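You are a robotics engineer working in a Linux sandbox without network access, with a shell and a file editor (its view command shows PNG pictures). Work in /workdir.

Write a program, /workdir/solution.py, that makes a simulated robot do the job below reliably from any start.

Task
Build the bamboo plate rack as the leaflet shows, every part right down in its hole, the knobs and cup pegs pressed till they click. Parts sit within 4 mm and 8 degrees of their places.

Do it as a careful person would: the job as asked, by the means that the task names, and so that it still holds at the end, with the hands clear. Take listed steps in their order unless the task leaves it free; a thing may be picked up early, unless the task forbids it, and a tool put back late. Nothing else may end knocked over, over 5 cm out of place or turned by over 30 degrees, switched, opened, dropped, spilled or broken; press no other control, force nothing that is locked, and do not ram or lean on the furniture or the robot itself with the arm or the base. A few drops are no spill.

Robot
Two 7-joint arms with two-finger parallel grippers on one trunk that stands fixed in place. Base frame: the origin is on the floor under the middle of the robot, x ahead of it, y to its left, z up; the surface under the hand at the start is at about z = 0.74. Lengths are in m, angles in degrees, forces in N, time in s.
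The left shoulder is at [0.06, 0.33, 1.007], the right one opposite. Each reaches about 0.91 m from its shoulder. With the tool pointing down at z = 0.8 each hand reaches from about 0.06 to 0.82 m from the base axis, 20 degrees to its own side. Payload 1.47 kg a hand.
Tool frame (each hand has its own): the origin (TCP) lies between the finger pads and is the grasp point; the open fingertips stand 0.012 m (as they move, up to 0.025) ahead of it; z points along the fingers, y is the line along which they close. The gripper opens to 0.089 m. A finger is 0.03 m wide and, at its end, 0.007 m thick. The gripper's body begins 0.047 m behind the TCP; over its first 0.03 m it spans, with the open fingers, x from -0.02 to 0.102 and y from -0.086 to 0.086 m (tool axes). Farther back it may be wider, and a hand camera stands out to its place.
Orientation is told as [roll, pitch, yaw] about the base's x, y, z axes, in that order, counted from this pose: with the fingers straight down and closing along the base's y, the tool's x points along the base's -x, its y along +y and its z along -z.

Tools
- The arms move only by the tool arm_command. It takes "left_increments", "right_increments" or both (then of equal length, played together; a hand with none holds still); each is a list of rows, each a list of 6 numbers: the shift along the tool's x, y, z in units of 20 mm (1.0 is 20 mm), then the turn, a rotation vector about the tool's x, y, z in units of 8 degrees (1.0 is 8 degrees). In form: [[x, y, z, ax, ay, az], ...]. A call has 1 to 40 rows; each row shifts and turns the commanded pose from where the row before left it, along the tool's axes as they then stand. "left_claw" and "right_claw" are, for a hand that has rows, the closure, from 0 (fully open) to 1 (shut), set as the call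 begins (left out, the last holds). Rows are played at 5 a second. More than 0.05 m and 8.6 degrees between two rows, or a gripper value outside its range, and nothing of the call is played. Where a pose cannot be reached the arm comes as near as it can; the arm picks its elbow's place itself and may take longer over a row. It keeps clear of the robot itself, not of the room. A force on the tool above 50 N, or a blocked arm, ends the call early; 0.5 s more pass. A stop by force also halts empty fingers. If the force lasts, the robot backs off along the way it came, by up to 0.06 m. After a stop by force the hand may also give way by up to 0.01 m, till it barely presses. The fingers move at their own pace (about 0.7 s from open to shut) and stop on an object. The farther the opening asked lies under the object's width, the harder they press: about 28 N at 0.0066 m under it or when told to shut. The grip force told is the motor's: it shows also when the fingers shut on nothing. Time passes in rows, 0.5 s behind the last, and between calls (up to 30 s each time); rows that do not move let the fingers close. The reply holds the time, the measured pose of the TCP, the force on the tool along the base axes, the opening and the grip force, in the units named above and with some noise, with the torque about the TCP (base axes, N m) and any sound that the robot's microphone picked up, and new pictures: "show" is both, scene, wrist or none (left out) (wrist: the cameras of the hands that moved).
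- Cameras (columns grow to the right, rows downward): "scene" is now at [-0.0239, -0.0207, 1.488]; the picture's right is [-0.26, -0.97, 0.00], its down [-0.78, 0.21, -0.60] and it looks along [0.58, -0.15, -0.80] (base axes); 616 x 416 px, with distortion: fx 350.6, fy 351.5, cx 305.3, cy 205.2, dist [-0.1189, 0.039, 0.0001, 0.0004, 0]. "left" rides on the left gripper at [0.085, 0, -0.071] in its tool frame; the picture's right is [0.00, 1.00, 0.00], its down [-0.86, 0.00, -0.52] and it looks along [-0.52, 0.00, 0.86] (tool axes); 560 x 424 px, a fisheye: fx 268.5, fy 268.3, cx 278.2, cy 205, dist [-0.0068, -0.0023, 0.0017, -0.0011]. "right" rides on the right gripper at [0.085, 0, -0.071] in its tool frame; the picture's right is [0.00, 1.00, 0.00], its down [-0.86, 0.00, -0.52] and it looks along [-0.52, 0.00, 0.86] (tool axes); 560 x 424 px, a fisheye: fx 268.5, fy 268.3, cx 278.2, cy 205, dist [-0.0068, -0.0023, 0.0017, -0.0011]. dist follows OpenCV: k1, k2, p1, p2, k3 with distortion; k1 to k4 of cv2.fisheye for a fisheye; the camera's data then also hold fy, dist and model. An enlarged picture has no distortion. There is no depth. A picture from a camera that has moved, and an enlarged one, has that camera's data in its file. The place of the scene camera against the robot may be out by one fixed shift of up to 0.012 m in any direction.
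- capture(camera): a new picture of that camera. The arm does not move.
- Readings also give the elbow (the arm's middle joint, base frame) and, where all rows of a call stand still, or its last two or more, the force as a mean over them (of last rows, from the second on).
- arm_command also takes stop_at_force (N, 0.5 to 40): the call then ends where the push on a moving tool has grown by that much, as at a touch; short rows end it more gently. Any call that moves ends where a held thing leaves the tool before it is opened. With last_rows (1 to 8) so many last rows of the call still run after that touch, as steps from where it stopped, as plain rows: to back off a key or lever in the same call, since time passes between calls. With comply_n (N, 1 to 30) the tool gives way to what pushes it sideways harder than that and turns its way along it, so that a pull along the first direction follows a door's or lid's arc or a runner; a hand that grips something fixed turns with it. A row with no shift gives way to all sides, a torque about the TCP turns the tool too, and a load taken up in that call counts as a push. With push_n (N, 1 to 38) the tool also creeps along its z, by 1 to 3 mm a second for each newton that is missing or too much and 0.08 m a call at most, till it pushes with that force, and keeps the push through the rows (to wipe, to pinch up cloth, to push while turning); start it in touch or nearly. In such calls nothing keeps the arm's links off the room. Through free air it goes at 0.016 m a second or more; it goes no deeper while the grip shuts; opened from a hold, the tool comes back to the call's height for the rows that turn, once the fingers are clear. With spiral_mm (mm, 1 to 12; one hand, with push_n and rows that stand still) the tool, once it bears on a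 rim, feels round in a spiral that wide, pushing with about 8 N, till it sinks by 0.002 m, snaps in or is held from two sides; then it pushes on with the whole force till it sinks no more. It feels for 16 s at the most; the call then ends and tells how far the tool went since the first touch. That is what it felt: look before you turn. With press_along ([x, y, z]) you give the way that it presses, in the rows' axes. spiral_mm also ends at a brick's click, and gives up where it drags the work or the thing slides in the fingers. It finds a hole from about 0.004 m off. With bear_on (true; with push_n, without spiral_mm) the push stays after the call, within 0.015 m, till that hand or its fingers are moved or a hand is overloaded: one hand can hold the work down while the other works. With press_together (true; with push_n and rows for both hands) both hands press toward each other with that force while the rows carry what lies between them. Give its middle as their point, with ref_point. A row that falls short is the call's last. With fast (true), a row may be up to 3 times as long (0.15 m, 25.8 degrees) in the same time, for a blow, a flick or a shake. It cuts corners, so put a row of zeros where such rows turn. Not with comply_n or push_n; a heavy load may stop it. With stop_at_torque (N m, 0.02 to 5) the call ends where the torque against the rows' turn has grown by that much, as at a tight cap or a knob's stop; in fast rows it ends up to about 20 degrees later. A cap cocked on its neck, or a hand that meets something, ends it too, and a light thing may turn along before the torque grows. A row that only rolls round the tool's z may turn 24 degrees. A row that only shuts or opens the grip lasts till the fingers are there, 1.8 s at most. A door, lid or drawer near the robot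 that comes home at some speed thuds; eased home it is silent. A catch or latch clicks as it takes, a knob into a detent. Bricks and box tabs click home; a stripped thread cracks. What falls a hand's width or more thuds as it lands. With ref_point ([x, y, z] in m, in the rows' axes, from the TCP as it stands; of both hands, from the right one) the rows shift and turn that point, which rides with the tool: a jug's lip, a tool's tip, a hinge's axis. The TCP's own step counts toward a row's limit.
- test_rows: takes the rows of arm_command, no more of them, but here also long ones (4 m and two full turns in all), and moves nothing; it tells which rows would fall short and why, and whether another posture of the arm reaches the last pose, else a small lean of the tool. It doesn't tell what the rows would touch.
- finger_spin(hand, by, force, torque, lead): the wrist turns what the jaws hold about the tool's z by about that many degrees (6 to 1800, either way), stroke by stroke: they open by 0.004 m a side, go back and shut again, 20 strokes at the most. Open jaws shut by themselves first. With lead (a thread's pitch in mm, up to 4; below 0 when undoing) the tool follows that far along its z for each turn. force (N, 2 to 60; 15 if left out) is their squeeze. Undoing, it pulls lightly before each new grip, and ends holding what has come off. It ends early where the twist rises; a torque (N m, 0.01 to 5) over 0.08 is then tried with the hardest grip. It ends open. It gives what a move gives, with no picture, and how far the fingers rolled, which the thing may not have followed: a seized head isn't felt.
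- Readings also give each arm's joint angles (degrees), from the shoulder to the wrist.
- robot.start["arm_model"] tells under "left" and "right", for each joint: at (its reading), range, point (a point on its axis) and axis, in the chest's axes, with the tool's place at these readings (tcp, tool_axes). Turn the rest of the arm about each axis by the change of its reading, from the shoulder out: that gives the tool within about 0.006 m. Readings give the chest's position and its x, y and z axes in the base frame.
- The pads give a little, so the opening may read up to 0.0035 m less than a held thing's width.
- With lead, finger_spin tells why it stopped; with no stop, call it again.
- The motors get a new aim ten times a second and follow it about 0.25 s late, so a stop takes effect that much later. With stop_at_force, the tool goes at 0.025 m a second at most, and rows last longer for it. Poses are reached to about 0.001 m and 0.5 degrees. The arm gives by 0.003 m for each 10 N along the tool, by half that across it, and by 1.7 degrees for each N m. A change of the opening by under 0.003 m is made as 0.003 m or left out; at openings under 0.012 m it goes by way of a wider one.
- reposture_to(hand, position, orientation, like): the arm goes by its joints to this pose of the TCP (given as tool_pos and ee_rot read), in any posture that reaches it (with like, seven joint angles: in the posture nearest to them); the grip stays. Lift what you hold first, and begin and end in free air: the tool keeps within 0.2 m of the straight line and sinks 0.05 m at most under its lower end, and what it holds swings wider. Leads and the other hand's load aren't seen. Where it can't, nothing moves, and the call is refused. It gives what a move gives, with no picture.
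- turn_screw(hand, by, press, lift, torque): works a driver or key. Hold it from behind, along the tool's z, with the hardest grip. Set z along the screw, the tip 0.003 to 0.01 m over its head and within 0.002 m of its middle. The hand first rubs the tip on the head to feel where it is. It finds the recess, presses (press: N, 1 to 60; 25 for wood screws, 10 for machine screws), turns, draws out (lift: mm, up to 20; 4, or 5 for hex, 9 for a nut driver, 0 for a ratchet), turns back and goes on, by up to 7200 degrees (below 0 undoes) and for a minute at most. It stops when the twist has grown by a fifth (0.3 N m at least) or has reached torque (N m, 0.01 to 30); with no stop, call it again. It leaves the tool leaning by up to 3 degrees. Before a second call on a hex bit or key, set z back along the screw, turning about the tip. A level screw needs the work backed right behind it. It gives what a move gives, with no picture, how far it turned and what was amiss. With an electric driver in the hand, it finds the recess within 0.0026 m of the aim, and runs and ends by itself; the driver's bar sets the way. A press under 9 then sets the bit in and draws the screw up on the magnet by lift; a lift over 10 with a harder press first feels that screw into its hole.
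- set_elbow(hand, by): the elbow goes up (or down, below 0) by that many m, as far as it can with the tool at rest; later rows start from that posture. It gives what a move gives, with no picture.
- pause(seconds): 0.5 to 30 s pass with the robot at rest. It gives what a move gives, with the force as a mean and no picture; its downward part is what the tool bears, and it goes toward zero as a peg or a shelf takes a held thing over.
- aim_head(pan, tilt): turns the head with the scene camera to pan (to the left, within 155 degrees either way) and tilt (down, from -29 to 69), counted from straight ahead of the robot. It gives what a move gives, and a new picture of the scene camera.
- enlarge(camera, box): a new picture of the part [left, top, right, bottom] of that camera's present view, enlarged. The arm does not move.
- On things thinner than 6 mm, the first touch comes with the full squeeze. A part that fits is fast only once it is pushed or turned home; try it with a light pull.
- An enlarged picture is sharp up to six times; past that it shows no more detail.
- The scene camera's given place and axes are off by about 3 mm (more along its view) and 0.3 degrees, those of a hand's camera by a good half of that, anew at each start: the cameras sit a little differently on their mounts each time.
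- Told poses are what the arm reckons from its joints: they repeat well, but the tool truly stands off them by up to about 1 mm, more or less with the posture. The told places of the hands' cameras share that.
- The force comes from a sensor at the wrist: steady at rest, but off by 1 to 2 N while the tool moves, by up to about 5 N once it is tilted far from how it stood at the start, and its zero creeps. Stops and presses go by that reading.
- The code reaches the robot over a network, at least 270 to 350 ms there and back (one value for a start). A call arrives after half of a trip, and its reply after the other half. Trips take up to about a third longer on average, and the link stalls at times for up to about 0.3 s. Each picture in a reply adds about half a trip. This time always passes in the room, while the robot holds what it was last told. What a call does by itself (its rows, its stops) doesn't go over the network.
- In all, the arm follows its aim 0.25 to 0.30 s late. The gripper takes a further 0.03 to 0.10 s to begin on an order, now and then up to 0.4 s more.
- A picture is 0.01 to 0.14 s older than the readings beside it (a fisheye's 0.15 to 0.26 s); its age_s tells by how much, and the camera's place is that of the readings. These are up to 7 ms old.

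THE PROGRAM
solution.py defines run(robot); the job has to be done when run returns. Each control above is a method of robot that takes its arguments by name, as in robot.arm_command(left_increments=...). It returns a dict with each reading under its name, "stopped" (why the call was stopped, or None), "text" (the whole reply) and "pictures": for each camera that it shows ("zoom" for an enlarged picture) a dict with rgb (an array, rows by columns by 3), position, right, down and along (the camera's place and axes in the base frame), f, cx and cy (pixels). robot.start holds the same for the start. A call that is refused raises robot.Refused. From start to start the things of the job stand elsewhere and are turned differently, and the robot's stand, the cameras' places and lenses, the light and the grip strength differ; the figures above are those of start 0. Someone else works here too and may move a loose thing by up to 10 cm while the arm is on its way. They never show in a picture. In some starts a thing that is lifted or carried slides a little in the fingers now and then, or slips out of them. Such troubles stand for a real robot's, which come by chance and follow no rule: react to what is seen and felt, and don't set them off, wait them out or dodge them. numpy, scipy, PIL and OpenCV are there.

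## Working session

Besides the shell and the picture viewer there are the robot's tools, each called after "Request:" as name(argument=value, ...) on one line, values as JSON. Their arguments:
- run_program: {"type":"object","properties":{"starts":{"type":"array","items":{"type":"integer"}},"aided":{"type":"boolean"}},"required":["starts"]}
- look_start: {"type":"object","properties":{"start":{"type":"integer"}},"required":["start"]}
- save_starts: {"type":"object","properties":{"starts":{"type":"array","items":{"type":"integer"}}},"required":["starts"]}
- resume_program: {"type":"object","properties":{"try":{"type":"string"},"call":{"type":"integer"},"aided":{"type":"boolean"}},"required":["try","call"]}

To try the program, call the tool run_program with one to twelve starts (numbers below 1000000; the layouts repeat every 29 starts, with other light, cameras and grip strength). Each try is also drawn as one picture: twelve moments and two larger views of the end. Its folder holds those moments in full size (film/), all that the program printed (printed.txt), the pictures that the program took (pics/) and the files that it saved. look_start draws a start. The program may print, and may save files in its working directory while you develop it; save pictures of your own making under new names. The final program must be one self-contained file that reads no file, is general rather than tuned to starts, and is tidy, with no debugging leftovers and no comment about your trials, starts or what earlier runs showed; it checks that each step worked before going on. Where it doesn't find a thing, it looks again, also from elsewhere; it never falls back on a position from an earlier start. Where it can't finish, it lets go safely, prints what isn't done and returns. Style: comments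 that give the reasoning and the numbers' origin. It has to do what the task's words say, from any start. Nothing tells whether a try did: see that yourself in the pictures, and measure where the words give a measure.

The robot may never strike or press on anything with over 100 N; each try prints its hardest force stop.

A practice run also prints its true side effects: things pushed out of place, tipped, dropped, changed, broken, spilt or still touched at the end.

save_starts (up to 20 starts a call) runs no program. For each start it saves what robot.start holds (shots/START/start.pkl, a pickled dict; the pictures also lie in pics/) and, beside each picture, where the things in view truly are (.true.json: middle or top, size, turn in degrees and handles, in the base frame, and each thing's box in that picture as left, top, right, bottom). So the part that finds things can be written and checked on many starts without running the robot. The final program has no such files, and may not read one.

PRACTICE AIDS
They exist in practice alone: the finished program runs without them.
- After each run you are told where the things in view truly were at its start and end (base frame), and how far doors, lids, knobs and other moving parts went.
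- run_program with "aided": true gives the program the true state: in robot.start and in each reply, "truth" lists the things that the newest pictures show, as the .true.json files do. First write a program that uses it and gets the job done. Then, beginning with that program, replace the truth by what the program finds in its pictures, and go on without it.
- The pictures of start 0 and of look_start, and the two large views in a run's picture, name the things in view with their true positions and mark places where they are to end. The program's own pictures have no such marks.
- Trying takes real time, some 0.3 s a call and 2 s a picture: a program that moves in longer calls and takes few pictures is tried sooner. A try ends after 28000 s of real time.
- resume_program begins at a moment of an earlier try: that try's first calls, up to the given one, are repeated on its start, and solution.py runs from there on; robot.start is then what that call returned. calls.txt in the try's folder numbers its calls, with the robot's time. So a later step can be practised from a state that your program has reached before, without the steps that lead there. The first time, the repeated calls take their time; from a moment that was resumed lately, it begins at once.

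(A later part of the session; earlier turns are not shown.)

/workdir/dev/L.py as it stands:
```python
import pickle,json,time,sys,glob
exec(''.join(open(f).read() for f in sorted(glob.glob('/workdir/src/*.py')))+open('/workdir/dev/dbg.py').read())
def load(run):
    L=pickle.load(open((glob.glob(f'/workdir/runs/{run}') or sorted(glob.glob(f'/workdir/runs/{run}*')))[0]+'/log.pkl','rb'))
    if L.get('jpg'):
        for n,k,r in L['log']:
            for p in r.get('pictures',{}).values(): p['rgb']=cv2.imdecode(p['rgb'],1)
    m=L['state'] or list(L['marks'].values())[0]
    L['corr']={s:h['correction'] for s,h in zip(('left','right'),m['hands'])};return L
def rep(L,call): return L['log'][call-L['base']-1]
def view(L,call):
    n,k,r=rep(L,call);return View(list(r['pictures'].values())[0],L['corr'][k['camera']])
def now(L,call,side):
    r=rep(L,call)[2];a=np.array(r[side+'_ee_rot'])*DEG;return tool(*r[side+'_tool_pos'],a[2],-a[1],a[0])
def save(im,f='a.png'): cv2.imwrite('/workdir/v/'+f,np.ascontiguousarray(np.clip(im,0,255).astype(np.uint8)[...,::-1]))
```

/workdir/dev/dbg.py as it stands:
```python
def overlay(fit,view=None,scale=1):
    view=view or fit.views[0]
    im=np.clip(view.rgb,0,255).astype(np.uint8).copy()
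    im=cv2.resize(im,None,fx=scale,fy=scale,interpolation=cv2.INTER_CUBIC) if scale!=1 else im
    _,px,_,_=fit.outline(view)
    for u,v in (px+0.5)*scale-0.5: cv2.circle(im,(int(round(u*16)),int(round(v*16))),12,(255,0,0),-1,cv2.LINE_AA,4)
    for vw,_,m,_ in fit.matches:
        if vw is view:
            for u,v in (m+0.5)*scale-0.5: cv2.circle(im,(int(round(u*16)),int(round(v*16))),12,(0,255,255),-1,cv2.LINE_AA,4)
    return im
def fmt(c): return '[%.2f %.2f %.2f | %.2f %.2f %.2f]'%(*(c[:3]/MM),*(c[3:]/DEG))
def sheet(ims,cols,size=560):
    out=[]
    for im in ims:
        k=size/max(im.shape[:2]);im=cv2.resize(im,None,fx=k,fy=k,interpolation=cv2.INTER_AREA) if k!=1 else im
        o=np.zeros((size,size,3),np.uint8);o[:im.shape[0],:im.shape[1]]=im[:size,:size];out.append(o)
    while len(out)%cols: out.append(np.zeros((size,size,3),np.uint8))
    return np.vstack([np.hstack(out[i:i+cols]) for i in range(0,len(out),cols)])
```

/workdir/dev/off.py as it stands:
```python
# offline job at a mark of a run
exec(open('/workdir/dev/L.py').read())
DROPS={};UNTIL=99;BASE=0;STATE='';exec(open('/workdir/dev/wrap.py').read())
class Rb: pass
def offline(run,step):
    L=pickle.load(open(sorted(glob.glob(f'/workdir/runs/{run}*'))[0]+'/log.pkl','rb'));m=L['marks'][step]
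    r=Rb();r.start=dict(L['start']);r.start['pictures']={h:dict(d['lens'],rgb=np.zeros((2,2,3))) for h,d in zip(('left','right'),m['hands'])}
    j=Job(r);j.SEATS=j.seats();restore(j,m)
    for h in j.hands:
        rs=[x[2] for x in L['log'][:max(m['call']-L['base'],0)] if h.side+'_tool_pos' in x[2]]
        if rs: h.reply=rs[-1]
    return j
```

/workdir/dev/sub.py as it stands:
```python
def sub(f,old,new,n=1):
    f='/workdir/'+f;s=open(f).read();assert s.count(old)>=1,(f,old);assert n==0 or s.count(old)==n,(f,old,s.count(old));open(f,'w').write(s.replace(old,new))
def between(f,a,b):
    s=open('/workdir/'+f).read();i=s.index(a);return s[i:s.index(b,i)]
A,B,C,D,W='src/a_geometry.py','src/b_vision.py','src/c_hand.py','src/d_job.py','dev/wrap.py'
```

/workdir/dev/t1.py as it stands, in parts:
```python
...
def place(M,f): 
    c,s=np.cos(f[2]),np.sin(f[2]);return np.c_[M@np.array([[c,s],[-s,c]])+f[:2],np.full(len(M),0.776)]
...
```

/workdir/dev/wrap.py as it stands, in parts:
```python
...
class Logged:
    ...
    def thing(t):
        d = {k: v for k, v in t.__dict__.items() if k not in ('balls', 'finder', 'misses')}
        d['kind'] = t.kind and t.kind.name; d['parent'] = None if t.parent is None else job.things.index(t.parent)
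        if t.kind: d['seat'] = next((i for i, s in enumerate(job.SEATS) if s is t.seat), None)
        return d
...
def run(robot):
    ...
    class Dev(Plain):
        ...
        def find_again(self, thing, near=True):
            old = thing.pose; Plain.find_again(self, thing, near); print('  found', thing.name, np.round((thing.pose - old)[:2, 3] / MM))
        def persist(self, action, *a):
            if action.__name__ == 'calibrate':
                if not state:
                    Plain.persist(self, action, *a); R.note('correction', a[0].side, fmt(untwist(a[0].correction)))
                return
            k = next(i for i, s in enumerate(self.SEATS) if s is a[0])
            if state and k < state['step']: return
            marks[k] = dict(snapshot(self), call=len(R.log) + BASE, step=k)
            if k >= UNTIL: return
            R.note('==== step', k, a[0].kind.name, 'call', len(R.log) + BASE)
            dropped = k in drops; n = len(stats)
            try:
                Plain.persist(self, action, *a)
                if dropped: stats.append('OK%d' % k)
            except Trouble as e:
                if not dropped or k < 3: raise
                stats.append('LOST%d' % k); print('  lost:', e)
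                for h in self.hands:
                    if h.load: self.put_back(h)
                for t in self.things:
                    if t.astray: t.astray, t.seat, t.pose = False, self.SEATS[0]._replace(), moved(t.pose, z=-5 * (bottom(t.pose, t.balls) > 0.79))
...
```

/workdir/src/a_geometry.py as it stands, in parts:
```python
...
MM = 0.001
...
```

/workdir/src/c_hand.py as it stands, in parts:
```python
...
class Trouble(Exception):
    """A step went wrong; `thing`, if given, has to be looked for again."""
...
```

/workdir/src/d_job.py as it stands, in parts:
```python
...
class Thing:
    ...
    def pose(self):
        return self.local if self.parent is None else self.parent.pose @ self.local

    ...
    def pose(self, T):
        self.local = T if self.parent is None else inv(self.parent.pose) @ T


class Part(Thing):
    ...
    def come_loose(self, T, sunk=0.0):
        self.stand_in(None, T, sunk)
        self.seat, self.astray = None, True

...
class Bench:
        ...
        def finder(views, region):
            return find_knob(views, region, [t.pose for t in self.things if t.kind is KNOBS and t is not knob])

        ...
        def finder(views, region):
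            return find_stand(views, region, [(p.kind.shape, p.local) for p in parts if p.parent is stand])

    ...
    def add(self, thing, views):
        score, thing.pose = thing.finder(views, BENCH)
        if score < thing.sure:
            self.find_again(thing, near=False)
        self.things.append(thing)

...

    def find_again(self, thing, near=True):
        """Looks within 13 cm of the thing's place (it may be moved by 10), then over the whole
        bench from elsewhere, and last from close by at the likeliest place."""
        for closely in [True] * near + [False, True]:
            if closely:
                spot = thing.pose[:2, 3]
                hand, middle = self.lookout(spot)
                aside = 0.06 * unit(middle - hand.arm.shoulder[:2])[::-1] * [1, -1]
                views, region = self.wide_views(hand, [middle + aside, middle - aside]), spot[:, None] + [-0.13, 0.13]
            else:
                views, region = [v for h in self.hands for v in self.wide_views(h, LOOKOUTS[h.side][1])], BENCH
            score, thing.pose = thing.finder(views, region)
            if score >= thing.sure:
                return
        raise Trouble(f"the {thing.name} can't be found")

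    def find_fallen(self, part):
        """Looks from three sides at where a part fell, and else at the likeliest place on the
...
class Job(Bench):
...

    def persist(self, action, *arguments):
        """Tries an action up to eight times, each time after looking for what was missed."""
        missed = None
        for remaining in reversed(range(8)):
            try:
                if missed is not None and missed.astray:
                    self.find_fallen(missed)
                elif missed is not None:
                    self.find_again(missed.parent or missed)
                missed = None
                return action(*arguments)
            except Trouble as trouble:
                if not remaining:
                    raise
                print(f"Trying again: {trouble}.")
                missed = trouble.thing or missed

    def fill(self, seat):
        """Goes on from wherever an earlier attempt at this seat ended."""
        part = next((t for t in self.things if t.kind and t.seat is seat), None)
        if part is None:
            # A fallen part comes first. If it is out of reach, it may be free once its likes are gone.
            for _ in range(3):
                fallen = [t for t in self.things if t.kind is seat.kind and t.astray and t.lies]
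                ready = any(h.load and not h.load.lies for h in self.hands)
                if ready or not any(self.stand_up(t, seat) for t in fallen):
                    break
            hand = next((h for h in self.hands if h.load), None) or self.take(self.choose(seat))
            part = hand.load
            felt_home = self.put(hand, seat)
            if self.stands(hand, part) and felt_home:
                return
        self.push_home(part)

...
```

Request:
run_program(starts=[18,15,11,1], aided=true)

```text
start 18: the program ran to its end; ended at 6016 s after 1930 calls; force stops 0; side effects: pr hoop0 on the floor; pr hoop1 on the floor; picture: runs/033_start18/film.png
truly, at the start (base frame, m): plate rack frame middle [0.512, -0.033, 0.758], turned -89.0 degrees; plate hoop middle [0.296, 0.294, 0.791], turned -1.0 degrees; plate hoop middle [0.336, 0.293, 0.791], turned -1.0 degrees; plate hoop middle [0.376, 0.293, 0.791], turned -1.0 degrees; plate hoop middle [0.416, 0.292, 0.791], turned -1.0 degrees; plate hoop middle [0.456, 0.291, 0.791], turned -1.0 degrees; plate hoop middle [0.496, 0.29, 0.791], turned -1.0 degrees; plate hoop middle [0.536, 0.289, 0.791], turned -1.0 degrees; cup rail middle [0.325, -0.038, 0.748], turned -89.0 degrees; rack post middle [0.544, -0.253, 0.813], turned -91.0 degrees; rack post middle [0.543, -0.313, 0.813], turned -91.0 degrees; spoon pot middle [0.595, -0.409, 0.782], turned 95.0 degrees; post knob middle [0.373, -0.078, 0.751], turned -107.0 degrees; post knob middle [0.34, -0.33, 0.751], turned 11.0 degrees; cup peg middle [0.484, -0.252, 0.787], turned -91.0 degrees; cup peg middle [0.483, -0.312, 0.787], turned -91.0 degrees
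truly, at the end (base frame, m): plate rack frame middle [0.51, -0.032, 0.758], turned -89.0 degrees; plate hoop middle [0.184, 0.404, 0.004], turned -104.0 degrees; plate hoop middle [0.206, 0.206, 0.004], turned 78.0 degrees; plate hoop middle [0.481, -0.031, 0.807], turned 91.0 degrees; plate hoop middle [0.48, 0.005, 0.807], turned 91.0 degrees; plate hoop middle [0.479, 0.041, 0.807], turned -89.0 degrees; plate hoop middle [0.477, 0.077, 0.807], turned -89.0 degrees; plate hoop middle [0.477, 0.113, 0.807], turned -89.0 degrees; cup rail middle [0.583, -0.031, 0.876], turned -89.0 degrees; rack post middle [0.586, -0.18, 0.825], turned -89.0 degrees; rack post middle [0.579, 0.119, 0.825], turned -57.0 degrees; spoon pot middle [0.483, -0.161, 0.802], turned 124.0 degrees; post knob middle [0.579, 0.119, 0.895], turned -104.0 degrees; post knob middle [0.586, -0.18, 0.895], turned -168.0 degrees; cup peg middle [0.583, -0.062, 0.911], turned -88.0 degrees; cup peg middle [0.585, -0.124, 0.911], turned -88.0 degrees
  lost: the fallen hoop can't be found
  lost: the fallen hoop can't be found
The rack is built.
fpost0 OK1 f? f? f? f? f? f? f? f? f? f? f? f? f? f? f? f? f? f? f? f? f? f? f? f? f? f? f? f? LOST9 f? f? f? f? f? f? f? f? f? f? f? f? f? f? f? f? f? f? f? f? f? f? f? f? f? f? f? f? LOST10 fhoop65 sphoop1/19s againhoop sphoop15/20s OK12 fhoop64 sphoop17/20s pushhoop OK14 t=6015

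start 15: the program ran to its end; ended at 816 s after 353 calls; force stops 0; side effects: none; picture: runs/033_start15/film.png
truly, at the start (base frame, m): plate rack frame middle [0.51, 0.028, 0.758], turned -96.0 degrees; plate hoop middle [0.439, 0.313, 0.791], turned 2.0 degrees; plate hoop middle [0.479, 0.315, 0.791], turned 2.0 degrees; plate hoop middle [0.519, 0.316, 0.791], turned 2.0 degrees; plate hoop middle [0.559, 0.317, 0.791], turned 2.0 degrees; plate hoop middle [0.599, 0.318, 0.791], turned 2.0 degrees; plate hoop middle [0.639, 0.319, 0.791], turned 2.0 degrees; plate hoop middle [0.679, 0.32, 0.791], turned 2.0 degrees; cup rail middle [0.346, 0.03, 0.748], turned -92.0 degrees; rack post middle [0.56, -0.21, 0.813], turned -83.0 degrees; rack post middle [0.567, -0.27, 0.813], turned -83.0 degrees; spoon pot middle [0.403, -0.379, 0.782], turned -15.0 degrees; post knob middle [0.375, -0.222, 0.751], turned -83.0 degrees; post knob middle [0.375, -0.287, 0.751], turned 145.0 degrees; cup peg middle [0.5, -0.217, 0.787], turned -83.0 degrees; cup peg middle [0.507, -0.276, 0.787], turned -83.0 degrees
truly, at the end (base frame, m): plate rack frame middle [0.51, 0.028, 0.758], turned -96.0 degrees; plate hoop middle [0.439, 0.313, 0.791], turned 2.0 degrees; plate hoop middle [0.479, 0.315, 0.791], turned 2.0 degrees; plate hoop middle [0.519, 0.316, 0.791], turned 2.0 degrees; plate hoop middle [0.559, 0.317, 0.791], turned 2.0 degrees; plate hoop middle [0.599, 0.318, 0.791], turned 2.0 degrees; plate hoop middle [0.639, 0.319, 0.791], turned 2.0 degrees; plate hoop middle [0.679, 0.32, 0.791], turned 2.0 degrees; cup rail middle [0.581, 0.019, 0.876], turned -96.0 degrees; rack post middle [0.565, -0.13, 0.825], turned 116.0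 degrees; rack post middle [0.597, 0.168, 0.825], turned -66.0 degrees; spoon pot middle [0.403, -0.379, 0.782], turned -15.0 degrees; post knob middle [0.565, -0.129, 0.895], turned -94.0 degrees; post knob middle [0.597, 0.168, 0.895], turned -174.0 degrees; cup peg middle [0.495, -0.224, 0.788], turned -84.0 degrees; cup peg middle [0.516, -0.284, 0.788], turned -77.0 degrees
  found peg stand [-2. -6.]
  found peg stand [0. 0.]
  found peg stand [0. 0.]
  found peg stand [0. 0.]
  found peg stand [0. 0.]
  found peg stand [0. 0.]
  found peg stand [-2.  2.]
Stopped: the cup peg isn't where it was.
Not fitted: cup peg, cup peg, cup peg, hoop, hoop, hoop, hoop, hoop, hoop, hoop, pot
fpost90 fpost90 fpost0 OK1 frail0 againrail t=816

start 11: the program ran to its end; ended at 2183 s after 904 calls; force stops 0; side effects: none; picture: runs/033_start11/film.png
truly, at the start (base frame, m): plate rack frame middle [0.537, -0.017, 0.758], turned -93.0 degrees; plate hoop middle [0.394, 0.259, 0.791], turned 8.0 degrees; plate hoop middle [0.433, 0.265, 0.791], turned 8.0 degrees; plate hoop middle [0.473, 0.271, 0.791], turned 8.0 degrees; plate hoop middle [0.512, 0.277, 0.791], turned 8.0 degrees; plate hoop middle [0.552, 0.282, 0.791], turned 8.0 degrees; plate hoop middle [0.592, 0.288, 0.791], turned 8.0 degrees; plate hoop middle [0.631, 0.294, 0.791], turned 8.0 degrees; cup rail middle [0.361, 0.022, 0.748], turned -73.0 degrees; rack post middle [0.557, -0.266, 0.813], turned -72.0 degrees; rack post middle [0.576, -0.323, 0.813], turned -72.0 degrees; spoon pot middle [0.344, -0.311, 0.782], turned 107.0 degrees; post knob middle [0.334, -0.203, 0.751], turned -49.0 degrees; post knob middle [0.415, -0.43, 0.751], turned 71.0 degrees; cup peg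 middle [0.5, -0.284, 0.787], turned -72.0 degrees; cup peg middle [0.518, -0.342, 0.787], turned -72.0 degrees
truly, at the end (base frame, m): plate rack frame middle [0.537, -0.017, 0.758], turned -93.0 degrees; plate hoop middle [0.503, -0.085, 0.807], turned -93.0 degrees; plate hoop middle [0.505, -0.049, 0.807], turned -93.0 degrees; plate hoop middle [0.507, -0.013, 0.807], turned -93.0 degrees; plate hoop middle [0.509, 0.023, 0.807], turned -93.0 degrees; plate hoop middle [0.512, 0.059, 0.807], turned 87.0 degrees; plate hoop middle [0.514, 0.095, 0.807], turned -93.0 degrees; plate hoop middle [0.515, 0.131, 0.807], turned -93.0 degrees; cup rail middle [0.609, -0.021, 0.876], turned -93.0 degrees; rack post middle [0.617, 0.128, 0.825], turned -33.0 degrees; rack post middle [0.6, -0.171, 0.825], turned -83.0 degrees; spoon pot middle [0.501, -0.142, 0.802], turned 56.0 degrees; post knob middle [0.617, 0.128, 0.895], turned 115.0 degrees; post knob middle [0.6, -0.171, 0.895], turned 38.0 degrees; cup peg middle [0.614, 0.071, 0.911], turned 44.0 degrees; cup peg middle [0.611, 0.01, 0.911], turned 42.0 degrees
The rack is built.
fpost0 OK1 again peg fhoop91 fhoop91 fhoop90 OK9 fhoop73 slidhoop[1,-1,-6] sphoop4/19s againhoop slidhoop[-3,-1,3] OK10 fhoop79 fhoop79 fhoop80 fhoop90 OK12 fhoop90 fhoop90 sphoop16/20s pushhoop OK14 slidhoop[-1,5,1] sphoop17/8s pushhoop f? f? f? fpot62 fpot0 f? fpot0 againpot t=2183

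start 1: the program ran to its end; ended at 379 s after 156 calls; force stops 0; side effects: none; picture: runs/033_start1/film.png
truly, at the start (base frame, m): plate rack frame middle [0.474, -0.018, 0.758], turned -87.0 degrees; plate hoop middle [0.405, 0.231, 0.791], turned 12.0 degrees; plate hoop middle [0.445, 0.239, 0.791], turned 12.0 degrees; plate hoop middle [0.484, 0.247, 0.791], turned 12.0 degrees; plate hoop middle [0.523, 0.256, 0.791], turned 12.0 degrees; plate hoop middle [0.562, 0.264, 0.791], turned 12.0 degrees; plate hoop middle [0.601, 0.272, 0.791], turned 12.0 degrees; plate hoop middle [0.64, 0.28, 0.791], turned 12.0 degrees; cup rail middle [0.286, 0.009, 0.748], turned -89.0 degrees; rack post middle [0.559, -0.246, 0.813], turned -84.0 degrees; rack post middle [0.565, -0.306, 0.813], turned -84.0 degrees; spoon pot middle [0.358, -0.419, 0.782], turned 60.0 degrees; post knob middle [0.305, -0.219, 0.751], turned 109.0 degrees; post knob middle [0.3, -0.315, 0.751], turned -170.0 degrees; cup peg middle [0.499, -0.253, 0.787], turned -84.0 degrees; cup peg middle [0.505, -0.312, 0.787], turned -84.0 degrees
truly, at the end (base frame, m): plate rack frame middle [0.474, -0.018, 0.758], turned -87.0 degrees; plate hoop middle [0.405, 0.231, 0.791], turned 12.0 degrees; plate hoop middle [0.445, 0.239, 0.791], turned 12.0 degrees; plate hoop middle [0.484, 0.247, 0.791], turned 12.0 degrees; plate hoop middle [0.523, 0.256, 0.791], turned 12.0 degrees; plate hoop middle [0.562, 0.264, 0.791], turned 12.0 degrees; plate hoop middle [0.601, 0.272, 0.791], turned 12.0 degrees; plate hoop middle [0.64, 0.28, 0.791], turned 12.0 degrees; cup rail middle [0.286, 0.009, 0.748], turned -89.0 degrees; rack post middle [0.538, 0.135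, 0.825], turned 20.0 degrees; rack post middle [0.59, -0.088, 0.749], turned 3.0 degrees; spoon pot middle [0.358, -0.419, 0.782], turned 60.0 degrees; post knob middle [0.305, -0.219, 0.751], turned 109.0 degrees; post knob middle [0.3, -0.315, 0.751], turned -170.0 degrees; cup peg middle [0.499, -0.253, 0.787], turned -84.0 degrees; cup peg middle [0.505, -0.312, 0.787], turned -84.0 degrees
Stopped: no hand reaches both a post and its seat.
Not fitted: post, cup rail, knob, knob, cup peg, cup peg, cup peg, cup peg, hoop, hoop, hoop, hoop, hoop, hoop, hoop, pot
fpost90 OK0 fpost90 fpost90 fpost90 fpost90 fpost90 fpost90 fpost90 t=378
```

```bash
cd /workdir; grep -n "TROUBLE\|righting\|====\|sight" runs/033_start15/trace.txt | cut -c1-130 | sed -n 1,40p; cat fits.sh
```

```text
46:==== step 0 post call 36
52:    fit_041_7_sight wood [-2.08 1.14 0.16 | -0.04 0.01 0.00] sup 0.89 sw 0.08 n=229
72:==== step 1 post call 56
78:    fit_061_11_sight wood [1.48 -1.13 0.17 | 0.00 0.15 0.00] sup 0.90 sw 0.06 n=236
87:!!!! TROUBLE the post has slipped out of the fingers
101:   righting right cost 1.5 lean at take 25 stop [0.394 0.074 0.75 ] 90
127:   righting left cost 2.7 lean at take 35 stop [0.401 0.14  0.74 ] 0
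155:    fit_128_12_sight wood [0.09 -0.25 0.28 | 0.14 0.17 -0.00] sup 0.84 sw 0.04 n=262
175:==== step 2 cup rail call 143
180:    fit_147_16_sight hole [-2.10 1.56 0.36 | -0.08 0.01 0.61] sup 0.98 sw -0.15 n=124
187:!!!! TROUBLE the cup rail has slipped out of the fingers
203:    fit_166_17_sight hole [0.43 -0.28 0.32 | -0.06 0.01 -0.04] sup 0.98 sw -0.15 n=121
224:==== step 3 knob call 182
231:    fit_188_21_sight knob [-0.86 2.12 -0.09 | -0.00 -0.02 0.00] sup 0.90 sw -0.24 n=245
265:==== step 4 knob call 215
270:    fit_219_26_sight knob [-0.78 1.07 -0.10 | 0.00 -0.01 -0.00] sup 1.00 sw -0.19 n=259
308:==== step 5 cup peg call 248
314:    fit_252_31_sight wood [-0.96 3.54 0.12 | -0.07 0.02 -0.00] sup 1.00 sw 0.02 n=227
342:==== step 6 cup peg call 275
347:    fit_279_35_sight wood [2.40 12.30 0.04 | -0.01 0.00 -0.00] sup 0.21 sw 0.02 n=48
348:!!!! TROUBLE the cup peg isn't where it was
359:    fit_289_36_sight wood [-7.80 -8.33 -0.04 | 0.00 -0.03 0.00] sup 0.40 sw -0.04 n=95
360:!!!! TROUBLE the cup peg isn't where it was
371:    fit_299_37_sight wood [-8.13 -8.03 -0.05 | -0.00 -0.05 0.00] sup 0.41 sw -0.04 n=97
372:!!!! TROUBLE the cup peg isn't where it was
383:    fit_309_38_sight wood [-7.83 -8.10 -0.04 | 0.01 -0.02 0.00] sup 0.40 sw -0.04 n=94
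384:!!!! TROUBLE the cup peg isn't where it was
395:    fit_319_39_sight wood [-8.07 -8.23 -0.04 | 0.01 -0.03 0.00] sup 0.39 sw -0.03 n=93
396:!!!! TROUBLE the cup peg isn't where it was
407:    fit_329_40_sight wood [-7.77 -8.03 -0.04 | -0.00 -0.05 -0.00] sup 0.43 sw -0.01 n=101
408:!!!! TROUBLE the cup peg isn't where it was
420:    fit_339_41_sight wood [-8.03 -8.07 -0.04 | 0.01 -0.03 -0.00] sup 0.39 sw -0.04 n=93
421:!!!! TROUBLE the cup peg isn't where it was
432:    fit_349_42_sight wood [-5.93 -10.00 -0.05 | 0.01 -0.03 0.00] sup 0.41 sw -0.04 n=95
433:!!!! TROUBLE the cup peg isn't where it was
#!/bin/bash
# fits.sh run cols size pattern...
d=$(ls -d /workdir/runs/$1* | head -1); c=$2; z=$3; shift 3; f=""; for p in "$@"; do f="$f $(ls -v $d/fit_$p*.jpg)"; done
python3 - $c $z $f <<'P'
import sys,cv2,numpy as np
exec(open('/workdir/dev/dbg.py').read())
ims=[]
for f in sys.argv[3:]:
    im=cv2.imread(f);cv2.putText(im,f.split('fit_',1)[1][:-4],(5,25),0,0.8,(255,255,255),2);ims.append(im)
cv2.imwrite('/workdir/v/a.png',sheet(ims,int(sys.argv[1]),int(sys.argv[2])))
P
```

```bash
cd /workdir; ./fits.sh 033_start15 3 400 252 279 289; sed -n 181,190p runs/033_start15/trace.txt | cut -c1-150; python3 - <<'E'
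import sys;sys.argv=sys.argv[:1]
exec(open('/workdir/dev/L.py').read())
L=load('033_start15');last=None
for i,(n,k,r) in enumerate(L['log']):
    t=[(x['name'][-4:],x['centre'],x['tilt']) for x in r.get('truth') or [] if x['name'] in('cup peg','peg stand') or 'stand' in x['name'] and x['centre'][1]<0]
    t=[x for x in t if x[1][2]<0.85]
    if len(t)>=3 and t!=last: print(i+1,n,str(t).replace(' ','')[:260]);last=t
E
```

```text
148 t=349.2 l n=1 [0.3457, 0.0299, 0.7891] [0.1, 0.2, -92.6] F [0.2, 0.2, 0.2] w 0.0444 0.1 {'eft_claw': 0.5} J [55.6, 8.6, -8.9, 140.3, 2.2, 31.3, 13
149 t=351.1 l n=5 [0.3464, 0.0298, 0.7674] [0.1, 0.2, -92.6] F [-0.5, 0.1, -0.1] w 0.0444 0.0 {'at_force': 5, 'eft_claw': 0.5} J [55.2, 12.2, -8.4, 14
150 t=352.8 l n=3 [0.346, 0.0295, 0.7676] [0.1, -0.3, -92.4] F [-0.5, -0.2, 0.1] w 0.026 28.2 {'eft_claw': 1.0} J [54.9, 12.0, -8.2, 140.8, 4.1, 27.1,
151 t=354.4 l n=3 [0.3456, 0.03, 0.7817] [0.1, -0.2, -92.4] F [0.0, 0.2, -0.8] w 0.026 28.0 {'eft_claw': 1.0} J [55.1, 9.6, -8.5, 140.7, 3.1, 29.6, 13
152 t=355.8 l n=1 [0.3455, 0.0302, 0.8023] [0.1, -0.3, -92.4] F [-0.2, 0.0, -0.5] w 0.0 22.8 {'eft_claw': 1.0} J [55.2, 6.3, -8.7, 140.4, 2.0, 33.1, 1
153 t=357.7 l n=3 [0.3455, 0.0302, 0.8022] [0.1, -0.2, -92.4] F [-0.2, 0.2, -0.7] w 0.026 0.1 {'eft_claw': 0.71} J [55.2, 6.4, -8.7, 140.4, 2.0, 33.1,
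!!!! TROUBLE the cup rail has slipped out of the fingers
154 capture {'camera': 'scene'} 
155 t=364.9 l n=0 [0.3181, 0.0583, 1.0199] [-0.3, 0.0, -16.4] F [-0.3, 0.2, 0.2] w 0.026 0.0 {} J [47.9, -20.1, -1.4, 128.3, -0.2, 71.6, -149.7] 
156 t=366.8 l n=3 [0.3181, 0.0583, 1.0198] [-0.2, 0.0, -16.4] F [-0.4, 0.0, 0.2] w 0.0888 0.0 {'eft_claw': 0.0} J [47.9, -20.1, -1.4, 128.3, -0.2, 71.
```

View /workdir/v/a.png

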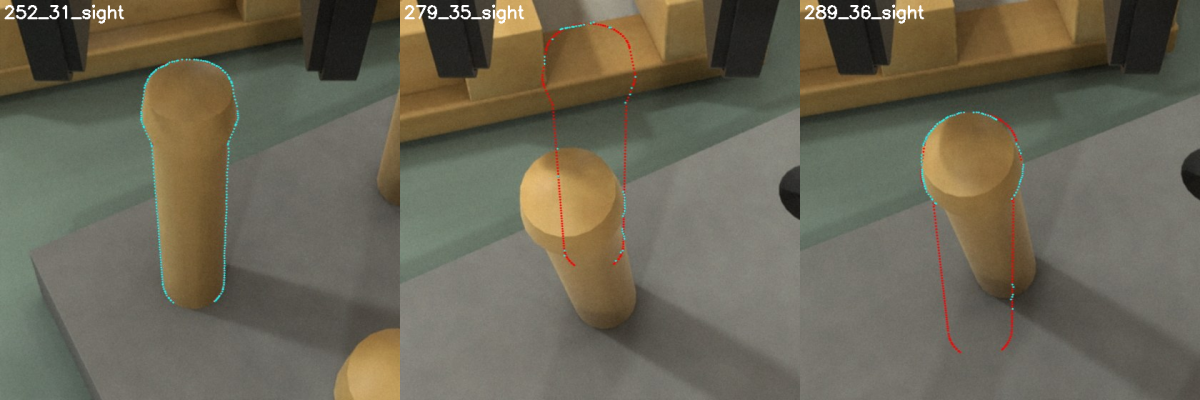

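```bash
cd /workdir; n=$(grep -n "==== step 16" runs/033_start11/trace.txt | cut -d: -f1); sed -n "$n,\$p" runs/033_start11/trace.txt | grep -v "miss \[" | grep -n "TROUBLE\|fallen\|truth\|righting\|fit_\|27\.\|2[0-9]\.[0-9] {" | sed -E "s/ J \[[^]]*\]//" | cut -c1-170 | head -32; grep -n "def find_stray" -A48 src/b_vision.py
```

```text
4:722 t=1771.8 r n=0 [0.3439, -0.3122, 0.8549] [0.1, 0.1, 30.0] F [0.9, -0.8, -1.1] w 0.0888 0.0 {} 
5:723 t=1773.5 r n=3 [0.3439, -0.312, 0.855] [0.1, 0.1, 30.1] F [0.8, -0.7, -1.1] w 0.068 0.0 {'ght_claw': 0.23} 
7:    fit_724_79_sight pot [1.38 1.41 0.23 | -0.23 -0.21 -0.00] sup 0.94 sw 0.12 n=357
10:727 t=1779.4 r n=3 [0.3448, -0.3105, 0.8166] [-0.2, -0.3, 30.1] F [0.5, -0.7, -1.2] w 0.0488 21.9 {'ght_claw': 1.0} 
11:728 t=1781.0 r n=3 [0.3448, -0.3105, 0.8313] [-0.2, -0.3, 30.1] F [0.1, -0.7, -2.3] w 0.0488 21.6 {'ght_claw': 1.0} 
12:729 t=1782.3 r n=1 [0.3449, -0.3109, 0.8506] [-0.3, -0.3, 30.1] F [0.7, -1.0, -1.9] w 0.0488 21.7 {'ght_claw': 1.0} 
15:!!!! TROUBLE the pot has slipped out of the fingers
27:   fallen 19 [0.4967, -0.244, 0.7829] lean 65 c[63, 70, 66] s0.62
28:   truth [('spoon pot', [0.495, -0.245, 0.78], 61)]
35:749 t=1827.4 l n=3 [0.4194, 0.1002, 1.0799] [0.0, 0.1, -2.7] F [1.1, -0.6, 0.8] w 0.0888 0.1 {'eft_claw': 0.0} 
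54:   fallen 2 [0.4986, -0.2517, 0.7839] lean 73 c[48, 53, 55] s0.51
55:   truth [('spoon pot', [0.495, -0.245, 0.78], 61)]
81:   fallen 10 [0.4974, -0.2481, 0.773] lean 95 c[49, 62, 59] s0.53
82:   truth [('spoon pot', [0.495, -0.245, 0.78], 61)]
83:793 t=1930.9 r n=0 [0.3597, -0.4402, 1.0795] [0.1, 0.0, -50.0] F [0.8, -0.7, -1.1] w 0.0888 0.0 {} 
84:794 t=1932.3 r n=3 [0.3599, -0.4401, 1.0795] [0.1, 0.0, -50.0] F [0.7, -0.6, -1.0] w 0.0888 0.0 {'ght_claw': 0.0} 
108:   fallen 17 [0.4967, -0.2454, 0.782] lean 62 c[68, 69, 68] s0.77
109:   truth [('spoon pot', [0.495, -0.245, 0.78], 61)]
110:   righting right cost -0.4 lean at take 7 stop [ 0.374 -0.058  0.74 ] 0
115:822 t=1994.7 r n=3 [0.4951, -0.2419, 0.7889] [0.0, -7.3, 112.9] F [1.1, -0.3, -0.4] w 0.0495 22.1 {'ght_claw': 1.0} 
116:823 t=1996.2 r n=3 [0.4955, -0.2422, 0.8042] [0.0, -7.3, 112.9] F [0.8, -0.5, -1.5] w 0.0495 21.6 {'ght_claw': 1.0} 
117:824 t=1997.9 r n=2 [0.4949, -0.2424, 0.8632] [0.0, -7.3, 112.9] F [1.0, 0.0, -1.8] w 0.0495 22.4 {'ght_claw': 1.0} 
118:825 t=1999.7 r n=0 [0.346, -0.1547, 0.8346] [15.1, 21.4, 132.2] F [-0.1, 0.6, -1.8] w 0.0495 22.1 {} 
119:826 t=2001.6 r n=0 [0.3674, -0.0533, 0.8642] [0.3, 54.8, 146.5] F [0.1, 1.7, -3.6] w 0.0495 21.5 {} 
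120:827 t=2003.3 r n=4 [0.3672, -0.0538, 0.8074] [-0.2, 55.1, 146.1] F [0.0, 1.7, -3.3] w 0.0495 22.1 {'ght_claw': 1.0} 
121:828 t=2006.9 r n=18 [0.367, -0.0529, 0.7844] [-0.2, 55.1, 146.1] F [-0.2, 1.7, -2.2] w 0.0495 21.7 {'at_force': 3, 'ght_claw': 1.0} stopped in row 14 (right hand): 
134:   fallen 1 [0.3762, -0.0592, 0.7825] lean 0 c[57, 62, 65] s0.90
135:   truth [('spoon pot', [0.374, -0.059, 0.782], 0)]
139:    fit_843_80_sight pot [-5.98 2.55 -0.01 | 0.00 -0.01 -0.00] sup 0.05 sw 0.01 n=20
140:!!!! TROUBLE the pot isn't where it was
151:   fallen 3 [0.4037, 0.0307, 0.7918] lean 2 c[48, 48, 33] s0.49
152:   truth [('spoon pot', [0.402, 0.03, 0.782], 0)]
370:def find_stray(views, shape, region, sectors):
371-    """(score, pose), best first, of a part that stands or lies level on the bench, on a stand or
372-    on the frame; one for each of those and for each sector of turns."""
373-    found = []
374-    for floor in (TABLE, TABLE + STAND_TOP, FRAME_TOP):
375-        for lean in (0, 90 * DEG):
376-            T = pose(pitch=lean) @ pose(z=-shape.height / 2, yaw=90 * DEG * (shape is HOOP))
377-            T = moved(T, z=floor - bottom(T, shape.balls))
378-            all_round = lean or not isinstance(shape, Turned)
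379-            for yaws in np.split(np.arange(0, 360, 5) * DEG, sectors) if all_round else [[0]]:
380-                score, place = search(views, stray_groups(shape, T), region, yaws)
381-                found.append((score, moved(place, z=-TABLE) @ T))
382-    return sorted(found, key=lambda option: -option[0])
383-
384-
385-def tip_stray(views, shape, T):
386-    """The pose near T, tipped by up to 40 degrees, at which the colours match best."""
387-    groups, middle = stray_groups(shape, T), apply(T, [0, 0, shape.height / 2])
388-
389-    def mismatch(changes):
390-        turns, total = Rotation.from_rotvec(changes[3:].T).as_matrix(), 0
391-        for colour, points, weight in groups:
392-            at = np.einsum("sij,pj->spi", turns, points - middle) + (middle + changes[:3].T)[:, None]
393-            total -= weight * sum(sample(v.colours()[colour], v.project(at)).mean(axis=1) for v in views)
394-        return total
395-
396-    reach = np.array([15 * MM, 15 * MM, 25 * MM, 40 * DEG, 40 * DEG, 15 * DEG])
397-    change = differential_evolution(mismatch, np.c_[-reach, reach], x0=np.zeros(6), maxiter=60, seed=0,
398-                                    polish=False, vectorized=True, updating="deferred").x
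399-    return pose(*middle) @ twist(change) @ pose(*-middle) @ T
400-
401-
402-def rail_top_seen(views, T):
403-    """Above 0 if the pictures speak for the rail's top being as at pose T: the pegs' holes, which
404-    don't go through, are at least 5 % darker than the wood between them."""
405-    total, spots = 0.0, np.array(RAIL.peg_holes)[:, :3] + span([-5 * MM, 0, 0], [5 * MM, 0, 0], MM)[:, None]
406-    for view in views:
407-        if unit(apply(inv(T), view.camera[:3, 3]) - [0, 0, RAIL.height])[2] > 0.1:
408-            holes, wood = [sample(view.smooth(1.0)[..., 0], view.project(apply(T, spots + [0, y, 0])))
409-                           for y in (0, 20 * MM)]
410-            total += 0.95 - np.median((holes + 1) / (wood + 1), axis=1).min()
411-    return total
```

```bash
cd /workdir; cat > /tmp/e.py <<'E'
exec(open('/workdir/dev/sub.py').read())
sub(D,between(D,'    def persist(','    def fill('),'''    def persist(self, action, *arguments, tries=8):
        """Tries an action again and again, each time after looking for what was missed."""
        for remaining in reversed(range(tries)):
            try:
                return action(*arguments)
            except Trouble as trouble:
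                if not remaining:
                    raise
                print(f"Trying again: {trouble}.")
                if trouble.thing is not None:
                    self.persist(self.look_for, trouble.thing, tries=2)

''')
sub(D,'''        if score < thing.sure:
            self.find_again(thing, near=False)
''','''        if score < thing.sure and not self.find_again(thing, near=False):
            raise Trouble(f"the {thing.name} can't be found")
''')
sub(D,'''    def find_again(self, thing, near=True):
        """Looks within 13 cm of the thing's place (it may be moved by 10), then over the whole
        bench from elsewhere, and last from close by at the likeliest place."""
        for closely in [True] * near + [False, True]:
            if closely:
                spot = thing.pose[:2, 3]
''','''    def look_for(self, thing):
        """Finds a thing that was missed. A part that hasn't simply been moved was knocked askew."""
        if not thing.astray:
            before, found = thing.pose, self.find_again(thing.parent or thing)
            if thing.kind and np.linalg.norm((thing.pose - before)[:2, 3]) < 8 * MM:
                thing.come_loose(thing.pose)
            elif not found:
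                raise Trouble(f"the {thing.name} can't be found")
        if thing.astray:
            self.find_fallen(thing)

    def find_again(self, thing, near=True):
        """Looks within 13 cm of the thing's place (it may be moved by 10), then over the whole
        bench from elsewhere, and last from close by at the likeliest place; tells if it is found."""
        likeliest = thing.pose
        for closely in [True] * near + [False, True]:
            if closely:
                spot = likeliest[:2, 3]
''')
sub(D,'''            score, thing.pose = thing.finder(views, region)
            if score >= thing.sure:
                return
        raise Trouble(f"the {thing.name} can't be found")
''','''            score, likeliest = thing.finder(views, region)
            if score >= thing.sure:
                thing.pose = likeliest
                return True
        return False
''')
sub(W,'''old = thing.pose; Plain.find_again(self, thing, near); print('  found', thing.name, np.round((thing.pose - old)[:2, 3] / MM))''','''old = thing.pose; found = Plain.find_again(self, thing, near); print('  found', found, thing.name, np.round((thing.pose - old)[:2, 3] / MM)); return found''')
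sub(W,'''        def persist(self, action, *a):
''','''        def persist(self, action, *a, **kw):
            if kw: return Plain.persist(self, action, *a, **kw)
''')
E
python3 /tmp/e.py; ls runs/033_start1/fallen*; cp runs/033_start1/$(ls runs/033_start1 | grep fallen | tail -1) v/a.jpg; python3 build.py 9 033_start15 6
```

```text
runs/033_start1/fallen_063.jpg
runs/033_start1/fallen_092.jpg
runs/033_start1/fallen_102.jpg
runs/033_start1/fallen_112.jpg
runs/033_start1/fallen_122.jpg
runs/033_start1/fallen_132.jpg
runs/033_start1/fallen_142.jpg
runs/033_start1/fallen_152.jpg
resume 033_start15 call 275
```

View /workdir/v/a.jpg

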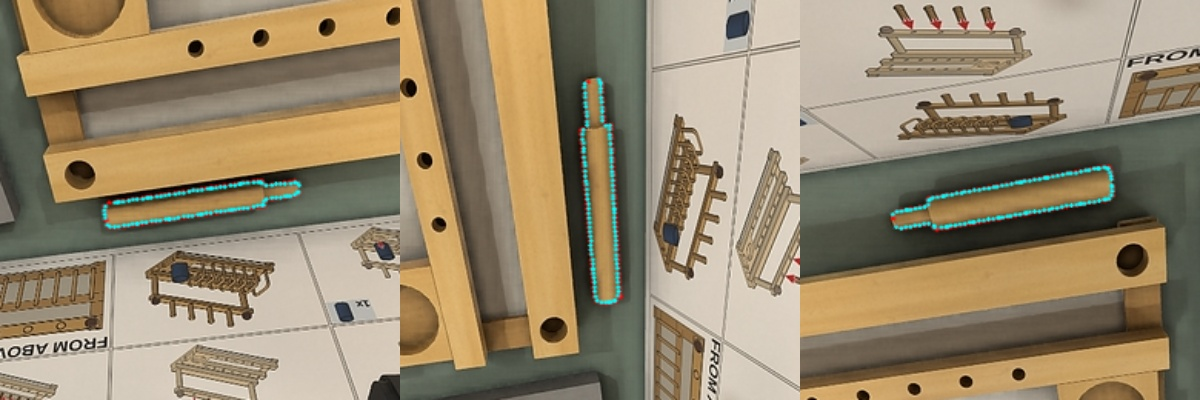

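Request:
resume_program(try="033_start15", call=275, aided=true)

```text
start 15: the program ran to its end; ended at 1052 s after 184 calls; force stops 0; side effects: none; picture: runs/034_start15/film.png
truly, at the start (base frame, m): plate rack frame middle [0.51, 0.028, 0.758], turned -96.0 degrees; plate hoop middle [0.439, 0.313, 0.791], turned 2.0 degrees; plate hoop middle [0.479, 0.315, 0.791], turned 2.0 degrees; plate hoop middle [0.519, 0.316, 0.791], turned 2.0 degrees; plate hoop middle [0.559, 0.317, 0.791], turned 2.0 degrees; plate hoop middle [0.599, 0.318, 0.791], turned 2.0 degrees; plate hoop middle [0.639, 0.319, 0.791], turned 2.0 degrees; plate hoop middle [0.679, 0.32, 0.791], turned 2.0 degrees; cup rail middle [0.346, 0.03, 0.748], turned -92.0 degrees; rack post middle [0.56, -0.21, 0.813], turned -83.0 degrees; rack post middle [0.567, -0.27, 0.813], turned -83.0 degrees; spoon pot middle [0.403, -0.379, 0.782], turned -15.0 degrees; post knob middle [0.375, -0.222, 0.751], turned -83.0 degrees; post knob middle [0.375, -0.287, 0.751], turned 145.0 degrees; cup peg middle [0.5, -0.217, 0.787], turned -83.0 degrees; cup peg middle [0.507, -0.276, 0.787], turned -83.0 degrees
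truly, at the end (base frame, m): plate rack frame middle [0.51, 0.028, 0.758], turned -96.0 degrees; plate hoop middle [0.439, 0.313, 0.791], turned 2.0 degrees; plate hoop middle [0.479, 0.315, 0.791], turned 2.0 degrees; plate hoop middle [0.519, 0.316, 0.791], turned 2.0 degrees; plate hoop middle [0.559, 0.317, 0.791], turned 2.0 degrees; plate hoop middle [0.599, 0.318, 0.791], turned 2.0 degrees; plate hoop middle [0.639, 0.319, 0.791], turned 2.0 degrees; plate hoop middle [0.679, 0.32, 0.791], turned 2.0 degrees; cup rail middle [0.581, 0.019, 0.876], turned -96.0 degrees; rack post middle [0.565, -0.129, 0.825], turned 116.0 degrees; rack post middle [0.597, 0.169, 0.825], turned -66.0 degrees; spoon pot middle [0.403, -0.379, 0.782], turned -15.0 degrees; post knob middle [0.564, -0.129, 0.895], turned -94.0 degrees; post knob middle [0.597, 0.169, 0.895], turned -174.0 degrees; cup peg middle [0.536, -0.159, 0.748], turned -104.0 degrees; cup peg middle [0.584, 0.051, 0.911], turned -76.0 degrees
Trying again: the cup peg isn't where it was.
  found True peg stand [-2. -6.]
Trying again: the cup peg has slipped out of the fingers.
Trying again: the cup peg isn't where it was.
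  found True peg stand [-4. -4.]
Trying again: no hand reaches both a cup peg and its seat.
Trying again: no hand reaches both a cup peg and its seat.
Trying again: no hand reaches both a cup peg and its seat.
Trying again: no hand reaches both a cup peg and its seat.
Trying again: no hand reaches both a cup peg and its seat.
Trying again: no hand reaches both a cup peg and its seat.
Trying again: no hand reaches both a cup peg and its seat.
Stopped: no hand reaches both a cup peg and its seat.
Not fitted: cup peg, hoop, hoop, hoop, hoop, hoop, hoop, hoop, pot
f peg16 f peg88 again peg f peg20 f peg88 f peg89 f peg89 f peg89 f peg90 f peg89 f peg89 t=1052
```

```bash
cd /workdir; grep -v "miss \[" runs/034_start15/trace.txt | sed -n 22,52p | sed -E "s/ J \[[^]]*\]//; s/'(t_claw|eft_claw|ght_claw)': /c/; s/\{|\}|'//g; s/, /,/g" | cut -c1-150; python3 - <<'E'
import cv2,glob,numpy as np
f=sorted(glob.glob('/workdir/runs/034_start15/fallen*'));print(f[:3])
cv2.imwrite('/workdir/v/a.jpg',cv2.resize(np.vstack([cv2.imread(x) for x in f[:2]]),None,fx=0.75,fy=0.75))
E
```

```text
294 t=638.4 r n=3 [0.4584,-0.2307,1.0196] [-0.1,-0.1,164.0] F [0.2,0.1,0.4] w 0.0888 0.1 c0.0 
295 enlarge camera: right,box: [119,0,419,300] 
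   fallen 15 [0.4947,-0.2238,0.7881] lean 16 c[78,79,77] s1.00
   truth [(cup peg,[0.495,-0.224,0.788],16)]
296 t=649.5 r n=0 [0.4932,-0.2255,0.8648] [7.5,-1.6,-102.2] F [0.4,-0.2,0.4] w 0.0888 0.1  
297 t=651.4 r n=3 [0.4933,-0.2257,0.865] [7.5,-1.5,-102.3] F [0.2,-0.1,0.4] w 0.0316 0.1 c0.64 
298 enlarge camera: right,box: [197,136,329,268] 
    fit_298_2_sight wood [0.45 0.09 0.07 | 0.05 -0.03 0.00] sup 1.00 sw 0.01 n=198
299 t=653.0 r n=1 [0.4935,-0.2254,0.8573] [7.5,-1.5,-102.3] F [0.3,-0.1,0.6] w 0.0316 0.1 c0.64 
300 t=656.3 r n=12 [0.4931,-0.2259,0.7978] [7.5,-1.6,-102.3] F [0.2,-0.2,0.4] w 0.0316 0.1 at_force: 5,c0.64 
301 t=658.3 r n=3 [0.4928,-0.2257,0.7976] [8.0,-1.4,-102.3] F [0.2,0.0,0.5] w 0.0139 28.0 c1.0 
302 t=659.8 r n=3 [0.4924,-0.2262,0.8128] [8.0,-1.4,-102.3] F [0.1,-0.1,0.4] w 0.0139 27.7 c1.0 
303 t=662.2 r n=6 [0.4927,-0.2252,0.9222] [7.9,-1.3,-102.2] F [0.2,-0.1,0.6] w 0.0 22.6 c1.0 stopped in row 5 (right hand): the held thing left the to
304 t=663.9 r n=3 [0.4925,-0.225,0.9221] [7.8,-1.4,-102.3] F [0.1,0.0,0.5] w 0.0139 0.0 c0.84 
!!!! TROUBLE the cup peg has slipped out of the fingers
305 capture camera: scene 
306 t=667.3 r n=0 [0.4557,-0.2328,1.0202] [-0.1,-0.1,-16.4] F [0.1,-0.1,0.5] w 0.0139 0.0  
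307 t=669.4 r n=3 [0.4558,-0.2326,1.0203] [-0.2,-0.1,-16.2] F [0.1,0.0,0.6] w 0.0888 0.1 c0.0 
308 enlarge camera: right,box: [145,0,443,298] 
309 t=672.8 r n=0 [0.456,-0.2328,1.0203] [0.0,0.0,-106.2] F [0.1,0.0,0.6] w 0.0888 0.0  
310 t=674.3 r n=3 [0.456,-0.2329,1.0203] [0.0,0.0,-106.1] F [0.1,0.1,0.5] w 0.0888 0.0 c0.0 
311 enlarge camera: right,box: [154,0,454,300] 
312 t=677.7 r n=0 [0.4559,-0.2323,1.0203] [0.0,0.0,163.9] F [0.1,0.1,0.7] w 0.0888 0.0  
313 t=679.2 r n=3 [0.456,-0.2323,1.0203] [0.0,0.0,164.0] F [0.2,0.1,0.7] w 0.0888 0.1 c0.0 
314 enlarge camera: right,box: [119,0,419,300] 
   fallen 0 [0.5357,-0.1582,0.7468] lean 88 c[79,80,78] s0.91
   truth [(cup peg,[0.536,-0.159,0.748],88)]
   righting: none
315 t=699.0 r n=0 [0.4485,-0.2909,0.8631] [0.1,-7.9,-50.0] F [0.1,-0.3,0.7] w 0.0888 0.2  
316 t=700.8 r n=3 [0.4486,-0.2908,0.8633] [0.1,-8.0,-50.1] F [0.2,-0.3,0.4] w 0.0316 0.1 c0.64 
317 enlarge camera: right,box: [217,137,337,257] 
['/workdir/runs/034_start15/fallen_295.jpg', '/workdir/runs/034_start15/fallen_314.jpg', '/workdir/runs/034_start15/fallen_360.jpg']
```

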